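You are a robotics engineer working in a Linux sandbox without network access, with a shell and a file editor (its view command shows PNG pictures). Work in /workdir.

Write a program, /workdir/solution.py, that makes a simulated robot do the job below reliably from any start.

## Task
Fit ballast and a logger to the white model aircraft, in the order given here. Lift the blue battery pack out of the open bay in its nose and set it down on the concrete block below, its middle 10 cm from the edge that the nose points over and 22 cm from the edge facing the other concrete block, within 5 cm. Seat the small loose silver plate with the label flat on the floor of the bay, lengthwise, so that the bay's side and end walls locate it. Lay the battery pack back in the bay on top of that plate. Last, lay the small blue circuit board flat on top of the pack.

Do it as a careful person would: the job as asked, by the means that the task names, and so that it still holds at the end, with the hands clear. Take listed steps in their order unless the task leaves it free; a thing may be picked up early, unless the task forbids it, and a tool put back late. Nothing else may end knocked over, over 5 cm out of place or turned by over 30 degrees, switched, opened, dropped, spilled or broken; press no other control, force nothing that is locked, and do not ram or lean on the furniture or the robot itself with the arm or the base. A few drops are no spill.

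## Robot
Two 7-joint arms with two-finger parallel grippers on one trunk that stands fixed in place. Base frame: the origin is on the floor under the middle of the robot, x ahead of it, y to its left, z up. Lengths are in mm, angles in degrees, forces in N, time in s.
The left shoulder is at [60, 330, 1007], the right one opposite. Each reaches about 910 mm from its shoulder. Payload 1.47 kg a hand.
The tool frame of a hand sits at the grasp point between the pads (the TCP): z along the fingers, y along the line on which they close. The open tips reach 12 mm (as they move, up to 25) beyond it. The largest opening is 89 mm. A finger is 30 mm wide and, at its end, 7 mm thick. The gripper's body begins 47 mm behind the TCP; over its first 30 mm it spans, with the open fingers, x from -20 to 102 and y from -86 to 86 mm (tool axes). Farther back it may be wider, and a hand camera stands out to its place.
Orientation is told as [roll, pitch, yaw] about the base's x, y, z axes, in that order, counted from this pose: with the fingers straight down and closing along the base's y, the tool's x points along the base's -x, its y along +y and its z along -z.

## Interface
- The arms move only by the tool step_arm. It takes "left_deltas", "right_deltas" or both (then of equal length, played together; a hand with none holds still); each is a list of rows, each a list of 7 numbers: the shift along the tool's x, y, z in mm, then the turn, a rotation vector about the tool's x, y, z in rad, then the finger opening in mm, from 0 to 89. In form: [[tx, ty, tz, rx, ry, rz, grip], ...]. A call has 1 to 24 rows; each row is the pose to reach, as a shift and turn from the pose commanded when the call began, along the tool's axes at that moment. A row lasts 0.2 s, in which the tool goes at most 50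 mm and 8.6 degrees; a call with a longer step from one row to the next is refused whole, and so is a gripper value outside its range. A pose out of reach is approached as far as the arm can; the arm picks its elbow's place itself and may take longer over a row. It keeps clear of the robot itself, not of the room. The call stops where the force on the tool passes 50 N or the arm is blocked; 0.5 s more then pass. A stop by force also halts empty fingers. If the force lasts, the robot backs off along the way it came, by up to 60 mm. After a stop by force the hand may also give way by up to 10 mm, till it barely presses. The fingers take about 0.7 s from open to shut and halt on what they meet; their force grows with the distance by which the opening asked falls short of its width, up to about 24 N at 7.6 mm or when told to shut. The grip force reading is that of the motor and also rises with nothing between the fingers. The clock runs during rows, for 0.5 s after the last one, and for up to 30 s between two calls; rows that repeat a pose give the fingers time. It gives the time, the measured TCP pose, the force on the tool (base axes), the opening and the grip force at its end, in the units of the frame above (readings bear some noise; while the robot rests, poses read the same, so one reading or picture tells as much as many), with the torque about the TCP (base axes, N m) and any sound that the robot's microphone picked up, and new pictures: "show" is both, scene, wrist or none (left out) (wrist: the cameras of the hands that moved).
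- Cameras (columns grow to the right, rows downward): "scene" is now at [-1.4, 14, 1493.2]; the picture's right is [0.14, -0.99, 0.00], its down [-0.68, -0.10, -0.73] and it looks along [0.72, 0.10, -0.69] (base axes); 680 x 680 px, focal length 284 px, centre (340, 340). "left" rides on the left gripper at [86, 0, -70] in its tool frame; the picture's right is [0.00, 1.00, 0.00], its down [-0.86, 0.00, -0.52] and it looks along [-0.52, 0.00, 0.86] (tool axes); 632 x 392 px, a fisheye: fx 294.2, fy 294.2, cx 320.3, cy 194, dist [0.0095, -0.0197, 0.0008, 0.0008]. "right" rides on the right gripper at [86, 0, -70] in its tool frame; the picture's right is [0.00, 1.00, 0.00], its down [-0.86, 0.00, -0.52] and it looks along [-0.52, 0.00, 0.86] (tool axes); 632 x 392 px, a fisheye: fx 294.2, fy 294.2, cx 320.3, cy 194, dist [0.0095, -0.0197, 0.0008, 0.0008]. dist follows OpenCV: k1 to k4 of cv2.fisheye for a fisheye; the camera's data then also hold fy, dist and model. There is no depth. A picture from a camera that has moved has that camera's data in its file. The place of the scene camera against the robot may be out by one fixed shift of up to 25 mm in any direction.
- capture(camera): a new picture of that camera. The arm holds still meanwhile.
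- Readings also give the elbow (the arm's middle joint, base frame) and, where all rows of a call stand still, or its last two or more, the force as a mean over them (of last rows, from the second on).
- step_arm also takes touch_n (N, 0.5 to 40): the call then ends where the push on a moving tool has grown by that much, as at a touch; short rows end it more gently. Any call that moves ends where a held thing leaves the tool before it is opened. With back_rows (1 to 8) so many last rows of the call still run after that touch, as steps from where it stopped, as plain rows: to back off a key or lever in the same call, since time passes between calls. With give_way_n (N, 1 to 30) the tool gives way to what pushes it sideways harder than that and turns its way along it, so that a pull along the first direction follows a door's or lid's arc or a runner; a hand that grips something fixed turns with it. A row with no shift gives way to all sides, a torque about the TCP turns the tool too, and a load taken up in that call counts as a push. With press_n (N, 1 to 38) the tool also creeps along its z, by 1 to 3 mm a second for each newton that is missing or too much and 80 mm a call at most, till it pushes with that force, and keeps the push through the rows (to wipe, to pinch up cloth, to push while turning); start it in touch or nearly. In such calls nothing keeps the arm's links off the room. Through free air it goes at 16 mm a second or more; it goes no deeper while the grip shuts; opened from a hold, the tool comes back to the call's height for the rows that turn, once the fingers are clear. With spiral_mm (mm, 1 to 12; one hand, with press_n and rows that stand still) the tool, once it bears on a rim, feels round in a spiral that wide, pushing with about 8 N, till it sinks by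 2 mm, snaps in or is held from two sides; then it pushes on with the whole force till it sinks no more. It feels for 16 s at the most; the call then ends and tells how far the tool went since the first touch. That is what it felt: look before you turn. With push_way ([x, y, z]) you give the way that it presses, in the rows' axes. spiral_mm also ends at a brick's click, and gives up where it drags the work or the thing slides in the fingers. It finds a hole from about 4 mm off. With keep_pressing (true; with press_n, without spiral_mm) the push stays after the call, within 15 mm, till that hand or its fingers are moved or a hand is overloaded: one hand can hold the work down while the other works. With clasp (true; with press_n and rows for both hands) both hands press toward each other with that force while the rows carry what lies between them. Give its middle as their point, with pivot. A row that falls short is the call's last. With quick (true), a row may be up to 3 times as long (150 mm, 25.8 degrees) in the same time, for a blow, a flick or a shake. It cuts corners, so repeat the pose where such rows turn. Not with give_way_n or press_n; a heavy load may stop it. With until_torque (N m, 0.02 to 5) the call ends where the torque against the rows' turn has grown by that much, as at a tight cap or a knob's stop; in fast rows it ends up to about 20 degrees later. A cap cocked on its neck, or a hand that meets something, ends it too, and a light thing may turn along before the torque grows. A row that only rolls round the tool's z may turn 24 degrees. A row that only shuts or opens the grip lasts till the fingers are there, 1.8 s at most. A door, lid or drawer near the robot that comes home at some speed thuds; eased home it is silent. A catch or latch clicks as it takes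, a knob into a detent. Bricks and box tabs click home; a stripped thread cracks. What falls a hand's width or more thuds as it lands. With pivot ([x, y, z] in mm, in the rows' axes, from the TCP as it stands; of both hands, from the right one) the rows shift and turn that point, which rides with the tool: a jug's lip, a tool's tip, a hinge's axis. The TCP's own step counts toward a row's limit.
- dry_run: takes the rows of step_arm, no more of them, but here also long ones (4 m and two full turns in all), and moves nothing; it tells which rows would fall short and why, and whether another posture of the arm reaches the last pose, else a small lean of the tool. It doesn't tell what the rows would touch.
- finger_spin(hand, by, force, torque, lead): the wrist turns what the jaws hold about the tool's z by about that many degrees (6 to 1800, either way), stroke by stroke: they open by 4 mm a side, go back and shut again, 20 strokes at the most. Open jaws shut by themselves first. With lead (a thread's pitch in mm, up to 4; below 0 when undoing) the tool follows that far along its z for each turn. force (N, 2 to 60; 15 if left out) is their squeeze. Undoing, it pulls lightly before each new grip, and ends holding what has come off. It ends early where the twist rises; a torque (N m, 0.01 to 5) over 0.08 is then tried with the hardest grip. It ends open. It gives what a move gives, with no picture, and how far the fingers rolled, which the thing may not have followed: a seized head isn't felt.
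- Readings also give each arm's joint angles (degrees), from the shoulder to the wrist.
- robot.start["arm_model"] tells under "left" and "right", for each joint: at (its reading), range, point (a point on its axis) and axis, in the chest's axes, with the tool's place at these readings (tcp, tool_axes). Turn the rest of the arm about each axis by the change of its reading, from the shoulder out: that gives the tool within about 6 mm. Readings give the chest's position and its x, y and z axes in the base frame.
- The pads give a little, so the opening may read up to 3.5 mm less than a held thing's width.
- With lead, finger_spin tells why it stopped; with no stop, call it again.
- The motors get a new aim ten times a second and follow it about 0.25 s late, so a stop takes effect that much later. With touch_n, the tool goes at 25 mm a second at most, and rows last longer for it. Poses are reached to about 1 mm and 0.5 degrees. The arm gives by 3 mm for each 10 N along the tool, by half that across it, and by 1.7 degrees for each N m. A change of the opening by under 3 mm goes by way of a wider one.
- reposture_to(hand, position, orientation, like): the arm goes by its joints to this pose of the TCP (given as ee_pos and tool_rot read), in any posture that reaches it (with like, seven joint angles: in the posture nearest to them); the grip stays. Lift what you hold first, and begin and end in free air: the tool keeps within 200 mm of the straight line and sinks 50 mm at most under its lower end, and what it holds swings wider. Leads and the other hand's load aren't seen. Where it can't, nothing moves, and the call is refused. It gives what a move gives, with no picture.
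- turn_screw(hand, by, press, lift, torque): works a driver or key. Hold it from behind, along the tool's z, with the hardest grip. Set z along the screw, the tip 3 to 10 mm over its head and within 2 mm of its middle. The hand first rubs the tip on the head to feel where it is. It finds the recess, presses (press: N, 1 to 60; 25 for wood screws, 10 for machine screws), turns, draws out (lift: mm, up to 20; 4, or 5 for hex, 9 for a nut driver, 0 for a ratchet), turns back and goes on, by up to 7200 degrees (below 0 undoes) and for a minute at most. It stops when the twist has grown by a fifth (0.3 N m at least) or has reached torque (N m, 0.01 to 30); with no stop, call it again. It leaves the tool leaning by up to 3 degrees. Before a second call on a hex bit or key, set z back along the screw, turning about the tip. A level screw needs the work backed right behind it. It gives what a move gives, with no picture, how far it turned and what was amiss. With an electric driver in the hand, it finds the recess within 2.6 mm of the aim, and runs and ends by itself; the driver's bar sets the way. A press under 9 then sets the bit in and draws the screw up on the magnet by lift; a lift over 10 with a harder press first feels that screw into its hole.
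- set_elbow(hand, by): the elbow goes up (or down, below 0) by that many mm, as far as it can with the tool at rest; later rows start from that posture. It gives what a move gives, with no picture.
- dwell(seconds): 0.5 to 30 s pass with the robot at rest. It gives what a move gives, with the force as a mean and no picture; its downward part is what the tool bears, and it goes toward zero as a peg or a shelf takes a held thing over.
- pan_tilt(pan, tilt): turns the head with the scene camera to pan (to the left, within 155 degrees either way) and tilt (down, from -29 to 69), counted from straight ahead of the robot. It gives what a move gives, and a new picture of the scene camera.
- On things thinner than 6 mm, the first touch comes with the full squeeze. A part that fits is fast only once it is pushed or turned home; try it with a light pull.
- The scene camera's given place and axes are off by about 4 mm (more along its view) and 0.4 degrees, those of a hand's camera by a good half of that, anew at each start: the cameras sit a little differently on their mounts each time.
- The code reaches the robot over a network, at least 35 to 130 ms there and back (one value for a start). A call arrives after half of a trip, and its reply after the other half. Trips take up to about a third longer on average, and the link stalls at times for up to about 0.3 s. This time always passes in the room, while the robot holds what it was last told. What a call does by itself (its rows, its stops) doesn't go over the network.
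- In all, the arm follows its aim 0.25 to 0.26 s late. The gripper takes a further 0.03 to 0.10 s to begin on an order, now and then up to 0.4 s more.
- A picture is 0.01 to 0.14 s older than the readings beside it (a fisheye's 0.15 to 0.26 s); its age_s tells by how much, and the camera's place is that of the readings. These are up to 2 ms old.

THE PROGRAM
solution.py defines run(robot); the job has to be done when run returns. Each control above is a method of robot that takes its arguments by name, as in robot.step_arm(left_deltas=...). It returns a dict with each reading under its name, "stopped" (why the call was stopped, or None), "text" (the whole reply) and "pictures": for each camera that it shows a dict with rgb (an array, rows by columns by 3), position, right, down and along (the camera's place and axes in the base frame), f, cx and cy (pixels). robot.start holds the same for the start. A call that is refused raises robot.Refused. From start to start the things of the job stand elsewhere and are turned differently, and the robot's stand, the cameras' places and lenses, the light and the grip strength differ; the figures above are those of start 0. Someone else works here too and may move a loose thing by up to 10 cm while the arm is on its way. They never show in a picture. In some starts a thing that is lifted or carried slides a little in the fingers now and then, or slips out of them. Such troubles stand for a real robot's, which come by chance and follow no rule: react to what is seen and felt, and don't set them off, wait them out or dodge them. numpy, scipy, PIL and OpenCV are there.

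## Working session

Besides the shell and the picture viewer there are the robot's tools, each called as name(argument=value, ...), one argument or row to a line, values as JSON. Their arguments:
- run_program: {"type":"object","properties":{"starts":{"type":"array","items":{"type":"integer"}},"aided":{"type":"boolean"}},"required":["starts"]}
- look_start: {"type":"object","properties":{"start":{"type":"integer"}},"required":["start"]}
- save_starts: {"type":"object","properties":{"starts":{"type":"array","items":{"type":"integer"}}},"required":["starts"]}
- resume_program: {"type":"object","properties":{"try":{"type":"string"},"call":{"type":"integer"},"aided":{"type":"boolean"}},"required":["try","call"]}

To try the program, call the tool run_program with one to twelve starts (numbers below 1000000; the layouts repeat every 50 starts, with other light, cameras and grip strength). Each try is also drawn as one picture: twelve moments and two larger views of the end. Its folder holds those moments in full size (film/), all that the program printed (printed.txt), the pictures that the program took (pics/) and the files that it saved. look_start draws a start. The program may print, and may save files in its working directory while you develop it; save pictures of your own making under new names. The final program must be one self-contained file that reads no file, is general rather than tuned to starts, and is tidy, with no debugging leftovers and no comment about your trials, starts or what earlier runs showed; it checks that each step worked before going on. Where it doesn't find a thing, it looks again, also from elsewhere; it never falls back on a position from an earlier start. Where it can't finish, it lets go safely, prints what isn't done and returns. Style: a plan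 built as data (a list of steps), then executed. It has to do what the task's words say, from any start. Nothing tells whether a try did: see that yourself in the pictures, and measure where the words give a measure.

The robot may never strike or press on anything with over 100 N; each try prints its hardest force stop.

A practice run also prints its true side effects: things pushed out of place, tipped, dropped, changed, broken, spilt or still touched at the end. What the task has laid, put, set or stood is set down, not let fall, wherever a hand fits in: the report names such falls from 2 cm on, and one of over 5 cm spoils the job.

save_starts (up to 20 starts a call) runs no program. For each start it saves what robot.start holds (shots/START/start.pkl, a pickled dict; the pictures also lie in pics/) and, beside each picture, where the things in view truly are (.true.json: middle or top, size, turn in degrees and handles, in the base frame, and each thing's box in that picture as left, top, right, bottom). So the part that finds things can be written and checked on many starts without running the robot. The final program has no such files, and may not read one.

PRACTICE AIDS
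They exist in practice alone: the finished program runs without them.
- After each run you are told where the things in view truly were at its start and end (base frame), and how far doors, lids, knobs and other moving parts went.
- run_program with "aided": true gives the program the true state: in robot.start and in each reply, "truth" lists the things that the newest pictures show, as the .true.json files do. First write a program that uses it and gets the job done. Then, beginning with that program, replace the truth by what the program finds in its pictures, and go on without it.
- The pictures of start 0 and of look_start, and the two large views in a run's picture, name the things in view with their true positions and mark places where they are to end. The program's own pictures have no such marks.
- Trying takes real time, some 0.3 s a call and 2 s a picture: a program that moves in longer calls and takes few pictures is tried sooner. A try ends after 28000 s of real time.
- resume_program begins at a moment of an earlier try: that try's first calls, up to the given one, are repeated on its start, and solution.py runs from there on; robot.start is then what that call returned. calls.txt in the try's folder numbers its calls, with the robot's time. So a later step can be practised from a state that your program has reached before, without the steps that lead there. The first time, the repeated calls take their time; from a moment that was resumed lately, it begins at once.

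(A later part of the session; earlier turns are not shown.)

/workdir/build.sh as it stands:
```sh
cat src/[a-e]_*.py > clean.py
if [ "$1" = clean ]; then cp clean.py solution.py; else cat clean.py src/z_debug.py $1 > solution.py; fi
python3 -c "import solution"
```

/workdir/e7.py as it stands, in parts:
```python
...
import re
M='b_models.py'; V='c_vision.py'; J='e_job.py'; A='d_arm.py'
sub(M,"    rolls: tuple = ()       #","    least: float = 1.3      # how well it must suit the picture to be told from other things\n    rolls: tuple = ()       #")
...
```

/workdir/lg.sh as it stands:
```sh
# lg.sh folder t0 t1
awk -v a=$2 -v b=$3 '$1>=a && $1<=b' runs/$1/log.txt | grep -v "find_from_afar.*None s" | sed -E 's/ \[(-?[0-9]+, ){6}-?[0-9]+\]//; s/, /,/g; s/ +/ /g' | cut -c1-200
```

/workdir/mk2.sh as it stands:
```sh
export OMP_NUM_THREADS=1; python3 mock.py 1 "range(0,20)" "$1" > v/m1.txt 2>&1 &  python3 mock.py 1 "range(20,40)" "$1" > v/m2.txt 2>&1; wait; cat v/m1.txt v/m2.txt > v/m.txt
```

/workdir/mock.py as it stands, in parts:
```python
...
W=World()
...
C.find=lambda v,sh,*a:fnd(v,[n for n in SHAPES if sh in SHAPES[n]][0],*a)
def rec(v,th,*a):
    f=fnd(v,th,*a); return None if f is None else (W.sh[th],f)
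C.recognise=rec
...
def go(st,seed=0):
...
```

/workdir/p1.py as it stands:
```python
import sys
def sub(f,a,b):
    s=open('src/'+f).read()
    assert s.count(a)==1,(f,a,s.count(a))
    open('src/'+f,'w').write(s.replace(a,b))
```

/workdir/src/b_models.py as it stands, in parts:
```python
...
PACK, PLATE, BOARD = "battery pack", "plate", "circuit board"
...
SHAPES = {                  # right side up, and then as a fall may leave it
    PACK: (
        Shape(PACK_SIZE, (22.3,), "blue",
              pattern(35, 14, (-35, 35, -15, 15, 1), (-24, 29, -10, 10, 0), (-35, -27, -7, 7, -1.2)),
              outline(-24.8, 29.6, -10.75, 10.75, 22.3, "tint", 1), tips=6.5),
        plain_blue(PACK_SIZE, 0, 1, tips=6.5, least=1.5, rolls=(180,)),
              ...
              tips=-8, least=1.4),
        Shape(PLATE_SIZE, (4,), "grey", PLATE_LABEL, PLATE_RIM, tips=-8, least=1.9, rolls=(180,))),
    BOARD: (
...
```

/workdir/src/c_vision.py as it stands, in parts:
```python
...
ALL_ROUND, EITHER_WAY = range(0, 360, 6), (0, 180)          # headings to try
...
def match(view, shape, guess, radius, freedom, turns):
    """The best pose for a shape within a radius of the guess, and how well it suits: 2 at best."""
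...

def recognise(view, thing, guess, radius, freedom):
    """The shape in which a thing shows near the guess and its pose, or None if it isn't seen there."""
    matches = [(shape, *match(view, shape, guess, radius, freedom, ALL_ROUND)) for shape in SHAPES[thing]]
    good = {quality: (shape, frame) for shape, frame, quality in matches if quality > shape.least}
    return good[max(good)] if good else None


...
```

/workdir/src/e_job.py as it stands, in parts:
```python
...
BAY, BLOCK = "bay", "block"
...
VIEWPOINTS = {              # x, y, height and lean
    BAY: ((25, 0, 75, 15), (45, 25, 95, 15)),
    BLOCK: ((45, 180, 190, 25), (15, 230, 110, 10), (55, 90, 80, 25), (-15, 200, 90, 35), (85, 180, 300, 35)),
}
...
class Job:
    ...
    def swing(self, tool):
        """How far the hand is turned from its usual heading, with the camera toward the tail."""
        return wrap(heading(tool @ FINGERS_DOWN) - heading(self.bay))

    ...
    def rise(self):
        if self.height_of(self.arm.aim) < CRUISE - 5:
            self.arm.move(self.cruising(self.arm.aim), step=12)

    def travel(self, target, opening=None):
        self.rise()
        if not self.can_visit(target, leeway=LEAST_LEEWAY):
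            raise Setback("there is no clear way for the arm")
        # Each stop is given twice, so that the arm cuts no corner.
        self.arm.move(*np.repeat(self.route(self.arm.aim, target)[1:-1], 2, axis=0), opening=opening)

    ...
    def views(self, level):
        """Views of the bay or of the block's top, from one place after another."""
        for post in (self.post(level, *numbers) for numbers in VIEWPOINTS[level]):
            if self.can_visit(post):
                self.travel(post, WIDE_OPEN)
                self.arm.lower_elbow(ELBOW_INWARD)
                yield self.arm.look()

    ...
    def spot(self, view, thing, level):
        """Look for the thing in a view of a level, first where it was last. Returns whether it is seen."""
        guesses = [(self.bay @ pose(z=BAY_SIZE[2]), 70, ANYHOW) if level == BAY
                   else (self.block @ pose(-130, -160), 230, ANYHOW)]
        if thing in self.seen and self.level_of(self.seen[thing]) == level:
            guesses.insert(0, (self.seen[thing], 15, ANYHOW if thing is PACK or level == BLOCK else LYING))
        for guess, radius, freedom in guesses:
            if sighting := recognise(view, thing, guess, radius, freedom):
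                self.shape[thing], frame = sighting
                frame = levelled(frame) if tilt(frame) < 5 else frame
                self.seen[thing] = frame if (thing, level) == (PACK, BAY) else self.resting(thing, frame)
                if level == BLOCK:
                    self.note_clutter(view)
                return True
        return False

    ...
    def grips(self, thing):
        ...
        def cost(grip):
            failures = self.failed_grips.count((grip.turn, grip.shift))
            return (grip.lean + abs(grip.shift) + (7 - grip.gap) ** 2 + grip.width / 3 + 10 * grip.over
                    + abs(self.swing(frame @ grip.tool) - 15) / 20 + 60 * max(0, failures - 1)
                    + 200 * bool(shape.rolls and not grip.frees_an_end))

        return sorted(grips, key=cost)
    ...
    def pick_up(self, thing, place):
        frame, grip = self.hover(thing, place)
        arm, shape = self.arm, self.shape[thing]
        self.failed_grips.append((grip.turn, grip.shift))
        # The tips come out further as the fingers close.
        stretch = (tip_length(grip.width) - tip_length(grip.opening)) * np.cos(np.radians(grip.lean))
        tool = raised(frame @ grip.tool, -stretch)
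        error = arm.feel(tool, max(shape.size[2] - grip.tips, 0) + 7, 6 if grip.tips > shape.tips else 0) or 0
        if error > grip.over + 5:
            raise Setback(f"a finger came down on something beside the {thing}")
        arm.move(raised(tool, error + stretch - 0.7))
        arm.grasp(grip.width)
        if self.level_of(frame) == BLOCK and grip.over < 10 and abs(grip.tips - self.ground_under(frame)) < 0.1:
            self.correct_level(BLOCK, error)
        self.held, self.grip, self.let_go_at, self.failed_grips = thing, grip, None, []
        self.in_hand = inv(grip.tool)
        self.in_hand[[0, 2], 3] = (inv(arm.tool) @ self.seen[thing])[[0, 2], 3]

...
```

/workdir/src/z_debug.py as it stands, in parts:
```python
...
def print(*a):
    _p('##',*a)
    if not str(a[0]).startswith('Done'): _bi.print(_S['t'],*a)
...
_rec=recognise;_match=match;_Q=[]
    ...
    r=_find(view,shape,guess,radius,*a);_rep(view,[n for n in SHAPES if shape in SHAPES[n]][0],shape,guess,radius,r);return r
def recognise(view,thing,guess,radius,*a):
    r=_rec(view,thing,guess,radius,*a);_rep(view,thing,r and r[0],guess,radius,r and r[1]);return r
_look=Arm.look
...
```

```bash
cd /workdir && sh lg.sh 011_start33 0 400 | grep -v " \. " | tail -42 | head -30; ls runs | tail -20
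```

```text
 116.8 find locate15 v 17 circuit board [449.7,47.5,551.9,-1.5,0.7,-12.6] s 0.84 m 1.0 true [450.0,47.0,554.0] 167.0 0 ERR [-0.3 0.5 -2.1]
 116.8 find locate15 v 17 plate [556.4,46.5,552.9,-14.3,0.5,-135.6] s 0.93 m 0.97 true [556.0,46.0,555.0] -136.0 12 ERR [ 0.4 0.5 -2.1]
 116.8 Grip(turn=90,lean=0,shift=0,width=60,gap=5,tips=np.float64(-0.730105146033452),over=2) ['ACROSS_PACK']
 120.9 find hover15 v 18 plate [556.1,46.2,553.5,-12.8,-0.1,-136.1] s 0.95 m 0.99 true [556.0,46.0,555.0] -136.0 12 ERR [ 0.1 0.2 -1.5]
 123.6 feel pick_up [555.8,46.5,569.3,180.0,0.0,-46.1] err 13.2 xy [-0.2,-0.5]
 123.6 ## Setback: a finger came down on something beside the plate
 128.2 find locate15 v 19 battery pack [587.4,104.8,556.4,3.3,-1.0,131.2] s 0.8 m 1.0 true [588.0,103.0,561.0] -139.0 0 ERR [-0.6 1.8 -4.6]
 128.2 find locate15 v 19 circuit board [449.4,47.9,550.9,-1.2,2.3,-12.4] s 0.85 m 1.0 true [450.0,47.0,554.0] 167.0 0 ERR [-0.6 0.9 -3.1]
 128.2 find locate15 v 19 plate [556.4,46.6,552.3,-12.5,0.3,-136.1] s 0.95 m 1.0 true [556.0,46.0,555.0] -136.0 12 ERR [ 0.4 0.6 -2.7]
 128.2 Grip(turn=90,lean=0,shift=0,width=60,gap=5,tips=np.float64(-0.040572600431232786),over=2) ['ACROSS_PACK']
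 132.0 find hover15 v 20 plate [555.9,46.1,553.5,-12.7,0.6,-136.4] s 0.93 m 0.99 true [556.0,46.0,555.0] -136.0 12 ERR [-0.1 0.1 -1.5]
 134.7 feel pick_up [555.6,46.4,570.0,180.0,0.0,-46.4] err 12.8 xy [-0.1,-1.0]
 134.7 ## Setback: a finger came down on something beside the plate
 140.1 find locate15 v 21 battery pack [587.8,104.7,556.3,3.3,-0.7,131.1] s 0.81 m 1.0 true [588.0,103.0,561.0] -139.0 0 ERR [-0.2 1.7 -4.7]
 140.1 find locate15 v 21 circuit board [449.6,47.9,550.9,-0.9,1.9,-12.5] s 0.84 m 1.0 true [450.0,47.0,554.0] 167.0 0 ERR [-0.4 0.9 -3.1]
 140.1 find locate15 v 21 plate [556.8,46.7,551.1,-11.5,1.7,-135.9] s 0.93 m 0.96 true [556.0,46.0,555.0] -136.0 12 ERR [ 0.8 0.7 -3.9]
 140.1 Grip(turn=90,lean=0,shift=0,width=60,gap=5,tips=np.float64(1.137055377286515),over=2) ['ACROSS_PACK']
 144.2 find hover15 v 22 plate [555.8,46.1,553.6,-12.5,0.9,-136.6] s 0.92 m 0.98 true [556.0,46.0,555.0] -136.0 12 ERR [-0.2 0.1 -1.4]
 147.1 feel pick_up [555.5,46.4,571.2,180.0,0.0,-46.6] err 11.0 xy [0.7,-1.1]
 147.1 ## Setback: a finger came down on something beside the plate
 151.7 find locate15 v 23 battery pack [588.5,105.1,556.0,3.0,-0.9,131.4] s 0.82 m 1.0 true [589.0,103.0,561.0] -139.0 0 ERR [-0.5 2.1 -5. ]
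 151.7 find locate15 v 23 circuit board [449.4,47.8,551.2,-1.9,1.6,-12.5] s 0.84 m 1.0 true [450.0,47.0,554.0] 167.0 0 ERR [-0.6 0.8 -2.8]
 151.7 find locate15 v 23 plate [556.3,46.6,552.0,-12.6,1.0,-135.9] s 0.95 m 0.99 true [556.0,46.0,555.0] -136.0 12 ERR [ 0.3 0.6 -3. ]
 151.7 Grip(turn=90,lean=0,shift=0,width=60,gap=7,tips=np.float64(0.18483287287926942),over=2) ['ACROSS_PACK']
 155.8 find hover15 v 24 plate [555.6,46.1,553.7,-11.9,0.6,-136.5] s 0.94 m 0.98 true [556.0,46.0,555.0] -136.0 12 ERR [-0.4 0.1 -1.3]
 158.4 feel pick_up [555.4,46.5,569.3,180.0,0.0,-46.5] err 12.3 xy [0.3,0.1]
 158.4 ## Setback: a finger came down on something beside the plate
 162.9 find locate15 v 25 battery pack [588.9,105.4,556.0,3.2,-0.7,131.4] s 0.81 m 1.0 true [589.0,103.0,561.0] -139.0 0 ERR [-0.1 2.4 -5. ]
 162.9 find locate15 v 25 circuit board [449.5,47.7,551.3,-1.6,2.0,-12.3] s 0.84 m 1.0 true [450.0,47.0,554.0] 167.0 0 ERR [-0.5 0.7 -2.7]
 162.9 find locate15 v 25 plate [556.4,46.5,552.2,-12.8,1.2,-135.8] s 0.93 m 0.97 true [556.0,46.0,555.0] -136.0 12 ERR [ 0.4 0.5 -2.8]
010_start23
010_start26
010_start27
010_start28
010_start29
011_start0
011_start1
011_start16
011_start2
011_start22
011_start24
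011_start30
011_start31
011_start32
011_start33
011_start6
011_start7
012_start0
013_start1
014_start7
```

```bash
cd /workdir && cat > /tmp/e1.py <<'EOF'
from p1 import sub
sub('e_job.py','''            failures = self.failed_grips.count((grip.turn, grip.shift))
            return (grip.lean + abs(grip.shift) + (7 - grip.gap) ** 2 + grip.width / 3 + 10 * grip.over
                    + abs(self.swing(frame @ grip.tool) - 15) / 20 + 60 * max(0, failures - 1)
                    + 200 * bool(shape.rolls and not grip.frees_an_end))
''','''            failures = sum(1 + (failed.shift == grip.shift)
                           for failed in self.failed_grips[1:] if failed.across == grip.across)
            return (grip.lean + abs(grip.shift) + (7 - grip.gap) ** 2 + grip.width / 3 + 15 * grip.over
                    + abs(self.swing(frame @ grip.tool) - 15) / 20 + 25 * failures
                    + 60 * bool(shape.rolls and not grip.frees_an_end))
''')
sub('e_job.py','self.failed_grips.append((grip.turn, grip.shift))','self.failed_grips.append(grip)')
sub('b_models.py','least=1.9, rolls','least=1.78, rolls')
sub('c_vision.py','''def recognise(view, thing, guess, radius, freedom):
    """The shape in which a thing shows near the guess and its pose, or None if it isn't seen there."""
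    matches = [(shape, *match(view, shape, guess, radius, freedom, ALL_ROUND)) for shape in SHAPES[thing]]''','''def recognise(view, shapes, guess, radius, freedom):
    """Which of a thing's shapes shows near the guess and its pose, or None if it isn't seen there."""
    matches = [(shape, *match(view, shape, guess, radius, freedom, ALL_ROUND)) for shape in shapes]''')
sub('e_job.py','''        for guess, radius, freedom in guesses:
            if sighting := recognise(view, thing, guess, radius, freedom):''','''        # The empty bay looks much like the plate's blank side.
        shapes = SHAPES[thing][:1] if (thing, level) == (PLATE, BAY) else SHAPES[thing]
        for guess, radius, freedom in guesses:
            if sighting := recognise(view, shapes, guess, radius, freedom):''')
sub('z_debug.py','''def recognise(view,thing,guess,radius,*a):
    r=_rec(view,thing,guess,radius,*a);''','''def recognise(view,shapes,guess,radius,*a):
    thing=[n for n in SHAPES if shapes[0] in SHAPES[n]][0]
    r=_rec(view,shapes,guess,radius,*a);''')
s=open('mock.py').read().replace('''def rec(v,th,*a):
''','''def rec(v,shs,*a):
    th=[n for n in SHAPES if shs[0] in SHAPES[n]][0]
''');open('mock.py','w').write(s)
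EOF
PYTHONPATH=. python3 /tmp/e1.py && sh build.sh && python3 rs.py 011_start7 5 5
```

```text
(no output)
```

resume_program(
  try="011_start7",
  call=76,
  aided=true,
)

```text
start 7: the program ran to its end; ended at 282 s after 67 calls; force stops 0; side effects: none; picture: runs/015_start7/film.png
truly, at the start (base frame, mm): battery pack middle [593.0, 74.0, 1005.0], turned -124.0 degrees; concrete block top top [537.0, -14.0, 550.0], turned -135.0 degrees; shim middle [427.0, -45.0, 552.0], turned -39.0 degrees; aircraft battery bay top [593.0, 74.0, 994.0], turned -124.0 degrees; circuit board middle [547.0, -72.0, 554.0], turned 47.0 degrees; aircraft propeller middle [474.0, 163.0, 976.0], turned to -0.0 degrees (shut 0.0, open 360.0); right wing middle [563.0, -396.0, 979.0], turned to 0.0 degrees (shut -5.0, open 5.0)
truly, at the end (base frame, mm): battery pack middle [581.0, 31.0, 561.0], turned -139.0 degrees; concrete block top top [537.0, -14.0, 550.0], turned -135.0 degrees; shim middle [593.0, 75.0, 996.0], turned 145.0 degrees; aircraft battery bay top [593.0, 74.0, 995.0], turned -124.0 degrees; circuit board middle [547.0, -72.0, 554.0], turned 47.0 degrees; aircraft propeller middle [474.0, 163.0, 976.0], turned to -0.0 degrees (shut 0.0, open 360.0); model aircraft middle [852.0, -105.0, 984.0], slid to 0.0 (shut -6.0, open 6.0); right wing middle [563.0, -396.0, 979.0], turned to 0.0 degrees (shut -5.0, open 5.0)
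truly, parts that move: aircraft propeller turns from 0 (shut) to 360 (open) degrees: -0 at the start, -0 to -0 on the way, -0 at the end; right wing turns from -5 (shut) to 5 (open) degrees: 0 at the start, 0 to 0 on the way, 0 at the end; blue cooling blower speed dial turns from 0 (shut) to 100 (open) degrees: 0 at the start, 0 to 0 on the way, 0 at the end; right aileron turns from -20 (shut) to 20 (open) degrees: -0 at the start, -0 to -0 on the way, -0 at the end; model aircraft slides from -6 (shut) to 6 (open) mm: 0 at the start, -0.2 to 0 on the way, 0 at the end
161.3 Setback: stopped in row 2 (left hand): the held thing left the tool; the commanded pose is now the measured one
```

```bash
cd /workdir && sh lg.sh 015_start7 0 400 | grep -v " \. " | grep -v -E "locate15 v [0-9]+ (battery|circuit)" | cut -c1-170; python3 rs.py 011_start33 5 5
```

```text
 140.5 find locate230 v 0 battery pack [580.5,32.7,557.9,1.7,-0.9,131.1] s 0.82 m 1.0 true [581.0,32.0,561.0] -139.0 0 ERR [-0.5 0.7 -3.1]
 140.5 find locate230 v 0 circuit board [547.3,-72.1,551.0,0.1,-0.3,46.7] s 0.85 m 1.0 true [547.0,-72.0,554.0] 47.0 0 ERR [ 0.3 -0.1 -3. ]
 140.5 find locate15 v 0 plate None s 0.3 m None true [515.0,-36.0,555.0] -138.0 174 [0.3,1.0]
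 140.5 find locate230 v 0 plate#1 [515.3,-35.3,550.3,2.3,6.9,-137.8] s 0.99 m 0.97 true [515.0,-36.0,555.0] -138.0 174 ERR [ 0.3 0.7 -4.7] [1.01,1.96]
 140.5 Grip(turn=0,lean=0,shift=-7,width=30,gap=7,tips=0.0,over=10) ['HANDY_SPOT']
 156.2 find hover15 v 1 plate#1 [515.1,-35.7,553.3,-1.2,4.7,-137.7] s 0.99 m 0.99 true [515.0,-36.0,555.0] -138.0 174 ERR [ 0.1 0.3 -1.7] [0.5,1.98]
 159.1 feel pick_up [520.4,-30.9,572.4,180.0,0.0,42.3] err 10.2 xy [0.1,0.1]
 161.3 ## Setback: stopped in row 2 (left hand): the held thing left the tool; the commanded pose is now the measured one
 167.1 find locate15 v 2 plate#1 [505.2,-27.8,547.0,2.7,4.0,-129.1] s 1.0 m 1.0 true [505.0,-29.0,552.0] -129.0 180 ERR [ 0.2 1.2 -5. ] [0.98,2.0]
 167.1 Grip(turn=0,lean=0,shift=-7,width=30,gap=7,tips=0.0,over=2) ['HANDY_SPOT']
 173.2 find hover15 v 3 plate#1 [505.5,-28.1,550.7,-0.1,-3.2,-129.0] s 0.98 m 0.99 true [505.0,-29.0,552.0] -129.0 180 ERR [ 0.5 0.9 -1.3] [0.5,1.97]
 177.6 feel pick_up [509.9,-22.7,572.4,180.0,0.0,51.0] err 1.5 xy [0.1,0.8]
 190.0 find check_hold v 4 plate#1 [539.4,-90.0,1115.5,28.2,-22.6,-90.4] s 0.95 m 0.92 true [539.0,-90.0,1117.0] -89.0 147 ERR [ 0.4 0. -1.5] [1.87]
 206.6 find roll_upright v 5 plate [541.4,-93.4,1111.2,31.2,-29.1,-93.8] s 0.89 m 0.89 true [540.0,-92.0,1114.0] -92.0 38 ERR [ 1.4 -1.4 -2.8]
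 228.7 find check_hold v 6 plate [582.0,32.8,601.5,-0.0,3.3,41.7] s 0.79 m 0.85 true [580.0,32.0,604.0] 41.0 4 ERR [ 2. 0.8 -2.5]
 232.1 feel set_down [572.6,26.4,596.3,179.7,3.3,-138.8] err 1.0 xy [-0.0,1.0]
 241.1 find locate15 v 7 plate [576.2,33.1,571.8,-0.2,0.1,40.3] s 0.97 m 0.92 true [576.0,33.0,574.0] 40.0 0 ERR [ 0.2 0.1 -2.2]
 241.1 Grip(turn=90,lean=0,shift=0,width=60,gap=7,tips=-8.0,over=2) ['BAY_FLOOR']
 245.6 find hover15 v 8 plate [575.6,33.4,571.9,-0.1,-0.3,40.2] s 0.91 m 0.95 true [576.0,33.0,574.0] 40.0 0 ERR [-0.4 0.4 -2.1]
 250.3 feel pick_up [575.7,33.4,581.8,180.0,0.0,-49.8] err None xy [0.8,-0.8]
 260.1 find check_hold v 9 plate None s 0.66 m 0.59 true [596.0,72.0,1041.0] 146.0 10 [1.25]
 264.2 feel set_down [593.6,73.3,1021.9,170.0,0.0,55.7] err 1.1 xy [-1.0,0.7]
 271.6 find locate15 v 10 plate [596.6,72.8,994.3,0.0,0.0,145.5] s 0.94 m 0.93 true [597.0,72.0,996.0] 145.0 0 ERR [-0.4 0.8 -1.7]
 276.9 feel press_home [591.5,74.3,1025.7,180.0,-12.0,-34.3] err -0.4 xy [0.2,0.1]
 281.5 find locate15 v 11 plate [592.5,75.6,993.3,-0.0,0.0,145.6] s 0.93 m 0.92 true [593.0,75.0,996.0] 145.0 0 ERR [-0.5 0.6 -2.7]
 281.5 ## Done seat the plate on the floor of the bay
```

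resume_program(
  try="011_start33",
  call=40,
  aided=true,
)

```text
start 33: the program ran to its end; ended at 194 s after 63 calls; force stops 0; side effects: none; picture: runs/016_start33/film.png
truly, at the start (base frame, mm): battery pack middle [593.0, 145.0, 1005.0], turned -124.0 degrees; concrete block top top [537.0, 57.0, 550.0], turned -135.0 degrees; shim middle [492.0, -40.0, 552.0], turned -130.0 degrees; aircraft battery bay top [593.0, 145.0, 994.0], turned -124.0 degrees; circuit board middle [450.0, 47.0, 554.0], turned 167.0 degrees; aircraft propeller middle [474.0, 233.0, 976.0], turned to -0.0 degrees (shut 0.0, open 360.0); right wing middle [563.0, -325.0, 979.0], turned to 0.0 degrees (shut -5.0, open 5.0)
truly, at the end (base frame, mm): battery pack middle [584.0, 104.0, 561.0], turned -139.0 degrees; concrete block top top [537.0, 57.0, 550.0], turned -135.0 degrees; shim middle [594.0, 146.0, 996.0], turned -34.0 degrees; aircraft battery bay top [593.0, 145.0, 994.0], turned -124.0 degrees; circuit board middle [450.0, 47.0, 554.0], turned 167.0 degrees; aircraft propeller middle [474.0, 233.0, 976.0], turned to -0.0 degrees (shut 0.0, open 360.0); model aircraft middle [852.0, -34.0, 984.0], slid to -0.0 (shut -6.0, open 6.0); right aileron middle [454.0, -622.0, 966.0], turned to -0.1 degrees (shut -20.0, open 20.0); right wing middle [563.0, -325.0, 979.0], turned to 0.0 degrees (shut -5.0, open 5.0)
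truly, parts that move: aircraft propeller turns from 0 (shut) to 360 (open) degrees: -0 at the start, -0 to -0 on the way, -0 at the end; right wing turns from -5 (shut) to 5 (open) degrees: 0 at the start, 0 to 0 on the way, 0 at the end; right aileron turns from -20 (shut) to 20 (open) degrees: -0 at the start, -0.1 to -0 on the way, -0.1 at the end; model aircraft slides from -6 (shut) to 6 (open) mm: -0 at the start, -0.2 to -0 on the way, -0 at the end; blue cooling blower speed dial turns from 0 (shut) to 100 (open) degrees: 0 at the start, 0 to 0 on the way, 0 at the end
99.3 Setback: the load slipped out of the fingers
118.9 Setback: the fingers missed
```

```bash
cd /workdir && sh lg.sh 016_start33 0 125 | grep -v -E "locate15 v [0-9]+ (battery|circuit)" | cut -c1-170; sh mk2.sh "[1,2,3]"; grep -c ^ok v/m.txt; grep FAIL v/m.txt | cut -c1-400
```

```text
 74.9 . 1 r [279.6,-419.0,1279.3] [0.0,0.0,0.0] w 88.9 0.1 F [0.1,0.8,-0.1] 
 79.2 . 2 l [452.4,21.0,740.0] [0.0,25.1,145.7] w 88.8 0.0 F [0.4,0.1,0.2] 
 80.4 . 3 l [452.4,20.7,739.8] [0.0,25.0,145.6] w 88.8 0.1 F [-0.7,0.6,0.5] 
 81.4 . 4 l [452.3,20.8,739.5] [0.0,25.0,145.7] w 88.8 0.1 F [-0.2,0.3,0.7] PIC 
 81.4 find locate230 v 0 battery pack [584.4,106.3,556.0,3.2,-0.9,131.1] s 0.8 m 1.0 true [585.0,104.0,561.0] -139.0 0 ERR [-0.6 2.3 -5. ]
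 81.4 find locate230 v 0 circuit board [449.4,48.2,550.9,2.0,-2.6,167.8] s 0.83 m 1.0 true [450.0,47.0,554.0] 167.0 0 ERR [-0.6 1.2 -3.1]
 81.4 find locate15 v 0 plate [556.4,47.0,551.6,12.0,-1.2,44.0] s 0.9 m 0.95 true [556.0,46.0,555.0] -136.0 12 ERR [ 0.4 1. -3.4]
 81.4 Grip(turn=0,lean=0,shift=22,width=30,gap=2,tips=-3.7,over=2) ['ACROSS_PACK']
 90.6 . 5 l [573.1,63.2,613.3] [0.0,0.3,44.3] w 33.6 0.1 F [0.3,-0.1,0.0] 
 91.5 . 6 l [572.9,63.1,613.4] [0.0,0.2,44.3] w 33.6 0.0 F [0.8,-0.4,-0.6] PIC 
 91.5 find hover15 v 1 plate [556.4,45.7,554.1,12.4,-0.2,43.9] s 0.92 m 0.99 true [556.0,46.0,555.0] -136.0 12 ERR [ 0.4 -0.3 -0.9]
 93.2 . 7 l [571.0,61.8,588.2] [0.0,0.2,43.8] w 33.6 0.2 F [-0.1,0.0,0.0] 
 96.0 . 8 l [572.6,62.4,574.6] [0.3,-0.1,43.8] w 33.6 0.0 F [-1.5,0.0,0.5] T stopped in row 11 (left hand): touch
 96.0 feel pick_up [571.9,61.3,573.0,-180.0,0.0,-136.1] err 1.6 xy [0.7,1.1]
 96.8 . 9 l [571.5,60.4,574.9] [-0.5,-0.1,43.8] w 33.6 0.0 F [-0.3,-0.1,-0.5] 
 97.9 . 10 l [571.6,60.7,575.1] [-0.4,-0.1,43.8] w 30.0 27.2 F [-1.3,0.1,2.1] 
 99.3 . 11 l [572.3,60.1,612.6] [-0.5,-0.1,43.8] w 0.1 21.4 F [-0.2,0.0,0.1] 
 99.3 ## Setback: the load slipped out of the fingers
 103.7 . 12 l [454.1,21.0,738.4] [0.2,24.7,145.8] w 88.9 0.1 F [-0.9,0.2,-0.9] 
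 104.9 . 13 l [453.9,20.3,738.4] [0.1,24.7,145.8] w 88.9 0.0 F [-0.1,-0.2,-0.1] 
 105.8 . 14 l [453.8,20.2,738.5] [0.2,24.7,145.8] w 88.9 0.1 F [-0.5,-0.1,-0.6] PIC 
 105.8 find locate15 v 2 plate [556.9,47.6,553.0,12.8,0.0,48.9] s 0.91 m 1.0 true [557.0,47.0,555.0] -132.0 12 ERR [-0.1 0.6 -2. ]
 105.8 Grip(turn=0,lean=0,shift=0,width=30,gap=7,tips=0.0,over=10) ['ACROSS_PACK']
 110.9 . 15 l [557.3,48.7,614.9] [-0.3,0.0,49.0] w 44.6 0.1 F [0.1,0.7,-0.8] 
 111.8 . 16 l [557.1,48.9,614.8] [-0.3,0.0,49.0] w 44.6 0.1 F [0.4,0.2,0.1] PIC 
 111.8 find hover15 v 3 plate [557.2,47.0,553.5,12.3,-0.6,48.6] s 0.95 m 0.91 true [557.0,47.0,555.0] -132.0 12 ERR [ 0.2 0. -1.5]
 113.5 . 17 l [556.0,47.7,586.9] [0.1,-0.2,48.7] w 44.6 0.1 F [0.1,-0.2,1.2] 
 115.4 . 18 l [556.7,47.5,580.9] [0.1,-0.2,48.7] w 44.6 0.4 F [0.6,-0.1,1.0] T stopped in row 7 (left hand): touch
 115.4 feel pick_up [556.9,47.3,576.0,-180.0,0.0,-131.4] err 4.9 xy [-0.2,0.2]
 116.2 . 19 l [556.8,47.4,580.9] [0.0,-0.2,48.7] w 44.6 0.2 F [0.1,-0.2,0.8] 
 117.5 . 20 l [556.0,46.9,581.4] [-0.3,0.1,48.7] w 0.0 19.2 F [-0.2,-0.4,-0.4] 
 118.9 . 21 l [556.0,46.9,581.4] [-0.3,0.1,48.7] w 43.6 0.1 F [0.8,0.5,0.3] 
 118.9 ## Setback: the fingers missed
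 120.1 . 22 l [556.4,46.8,614.8] [-0.3,0.1,48.7] w 43.6 0.1 F [0.8,-0.4,0.2] 
 124.2 . 23 l [454.3,24.4,737.6] [-0.1,24.8,145.7] w 89.0 0.0 F [-0.2,0.1,-0.1] 
119
FAIL 37 3 [628, 109] j4 58 cl 11 cpu 0.3 ba(0,0,0,3)>PARKIN shove[-122. -128.] pl(270,0,0,7)>ACROSS [Cannot go on: the plate is nowhere in sight] [Not done: seat the plate on the floor of the bay; ]
```

```bash
cd /workdir && cat > /tmp/m.py <<'EOF'
import mock,clean as C,numpy as np
_f=mock.fnd
def f(view,th,guess,radius,*a,**k):
    r=_f(view,th,guess,radius); 
    if th=='plate': print(th,np.round(guess[:3,3]),radius,np.round(mock.W.at[th][:3,3]),r is not None)
    return r
mock.fnd=f
mock.go(37,3)
EOF
PYTHONPATH=. python3 /tmp/m.py; grep -E "\[" v/m.txt | grep -E "Setback" | sed -E 's/.*(\[Setback[^]]*\]).*/\1/' | sort | uniq -c
```

```text
      1 [Setback: the fingers missed]Traceback (most recent call last):
  File "/tmp/m.py", line 1, in <module>
    import mock,clean as C,numpy as np
  File "/workdir/mock.py", line 2, in <module>
    import sys,time,collections,numpy as np, clean as C, tt
  File "/workdir/clean.py", line 14, in <module>
    import cv2
ModuleNotFoundError: No module named 'cv2'
```

```bash
cd /workdir && cp /tmp/m.py m_.py && python3 m_.py; grep -c "sub(" /tmp/e1.py; grep -n "failed.across" src/e_job.py
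```

```text
plate [593.  -0. 550.] 230 [490.  32. 550.] True
plate [490.  32. 550.] 15 [490.  32. 550.] True
plate [490.  32. 550.] 15 [490.  32. 550.] True
plate [490.  32. 550.] 15 [564. -17. 550.] False
plate [593.  -0. 550.] 230 [564. -17. 550.] True
plate [564. -17. 550.] 15 [564. -17. 550.] True
plate [615.  63. 595.] 25 [615.  63. 595.] True
FAIL 37 3 [628, 109] j4 58 cl 11 cpu 0.3 ba(0,0,0,3)>PARKIN shove[-122. -128.] pl(270,0,0,7)>ACROSS [Cannot go on: the plate is nowhere in sight] [Not done: seat the plate on the floor of the bay; ]
6
316:                           for failed in self.failed_grips[1:] if failed.across == grip.across)
```

```bash
cd /workdir && python3 mock.py 2 "[37]" "[3]" | tail -14 | cut -c1-200
```

```text
     no 2 propeller 21 link 3.0 at [628.  69. 615.] sw -120 [  67.   95.  -73.   76.   91.   73. -163.]
     no 2 swing
pl(270,0,0,7)>ACROSS
     no 2 propeller 11 link 3.0 at [615.  63. 615.] sw -30 [ 66.  85. -61.  79.  79.  63. -73.]
pl(270,0,0,7)>ACROSS
     no 1 propeller 11 link 3.0 at [615.  63. 615.] sw -30 [ 66.  85. -61.  79.  79.  63. -73.]
     no 1 propeller 11 link 3.0 at [615.  63. 615.] sw -30 [ 66.  85. -61.  79.  79.  63. -73.]
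     no 1 propeller 11 link 3.0 at [615.  63. 615.] sw -30 [ 66.  85. -61.  79.  79.  63. -73.]
     no 1 propeller 11 link 3.0 at [615.  63. 615.] sw -30 [ 66.  85. -61.  79.  79.  63. -73.]
     no 1 propeller 11 link 3.0 at [615.  63. 615.] sw -30 [ 66.  85. -61.  79.  79.  63. -73.]
     no 1 propeller 11 link 3.0 at [615.  63. 615.] sw -30 [ 66.  85. -61.  79.  79.  63. -73.]
     no 1 propeller 11 link 3.0 at [615.  63. 615.] sw -30 [ 66.  85. -61.  79.  79.  63. -73.]
[Cannot go on: the plate is nowhere in sight]
[Not done: seat the plate on the floor of the bay; ]
```

```bash
cd /workdir && cat > e1.py <<'EOF'
from p1 import sub
sub('e_job.py','''        for post in (self.post(level, *numbers) for numbers in VIEWPOINTS[level]):''','''        self.rise()
        for post in (self.post(level, *numbers) for numbers in VIEWPOINTS[level]):''')
EOF
python3 e1.py && sh build.sh && python3 mock.py 1 "[37]" "[3]"
```

```text
ok   37 3 [628, 109] j4 58 cl 11 cpu 0.4 ba(0,0,0,3)>PARKIN shove[-122. -128.] pl(270,0,0,7)>ACROSS pl(270,0,0,7)>BAY_FL ba(0,0,0,7)>ON_PLA ci(180,0,0,7)>ON_PAC
```

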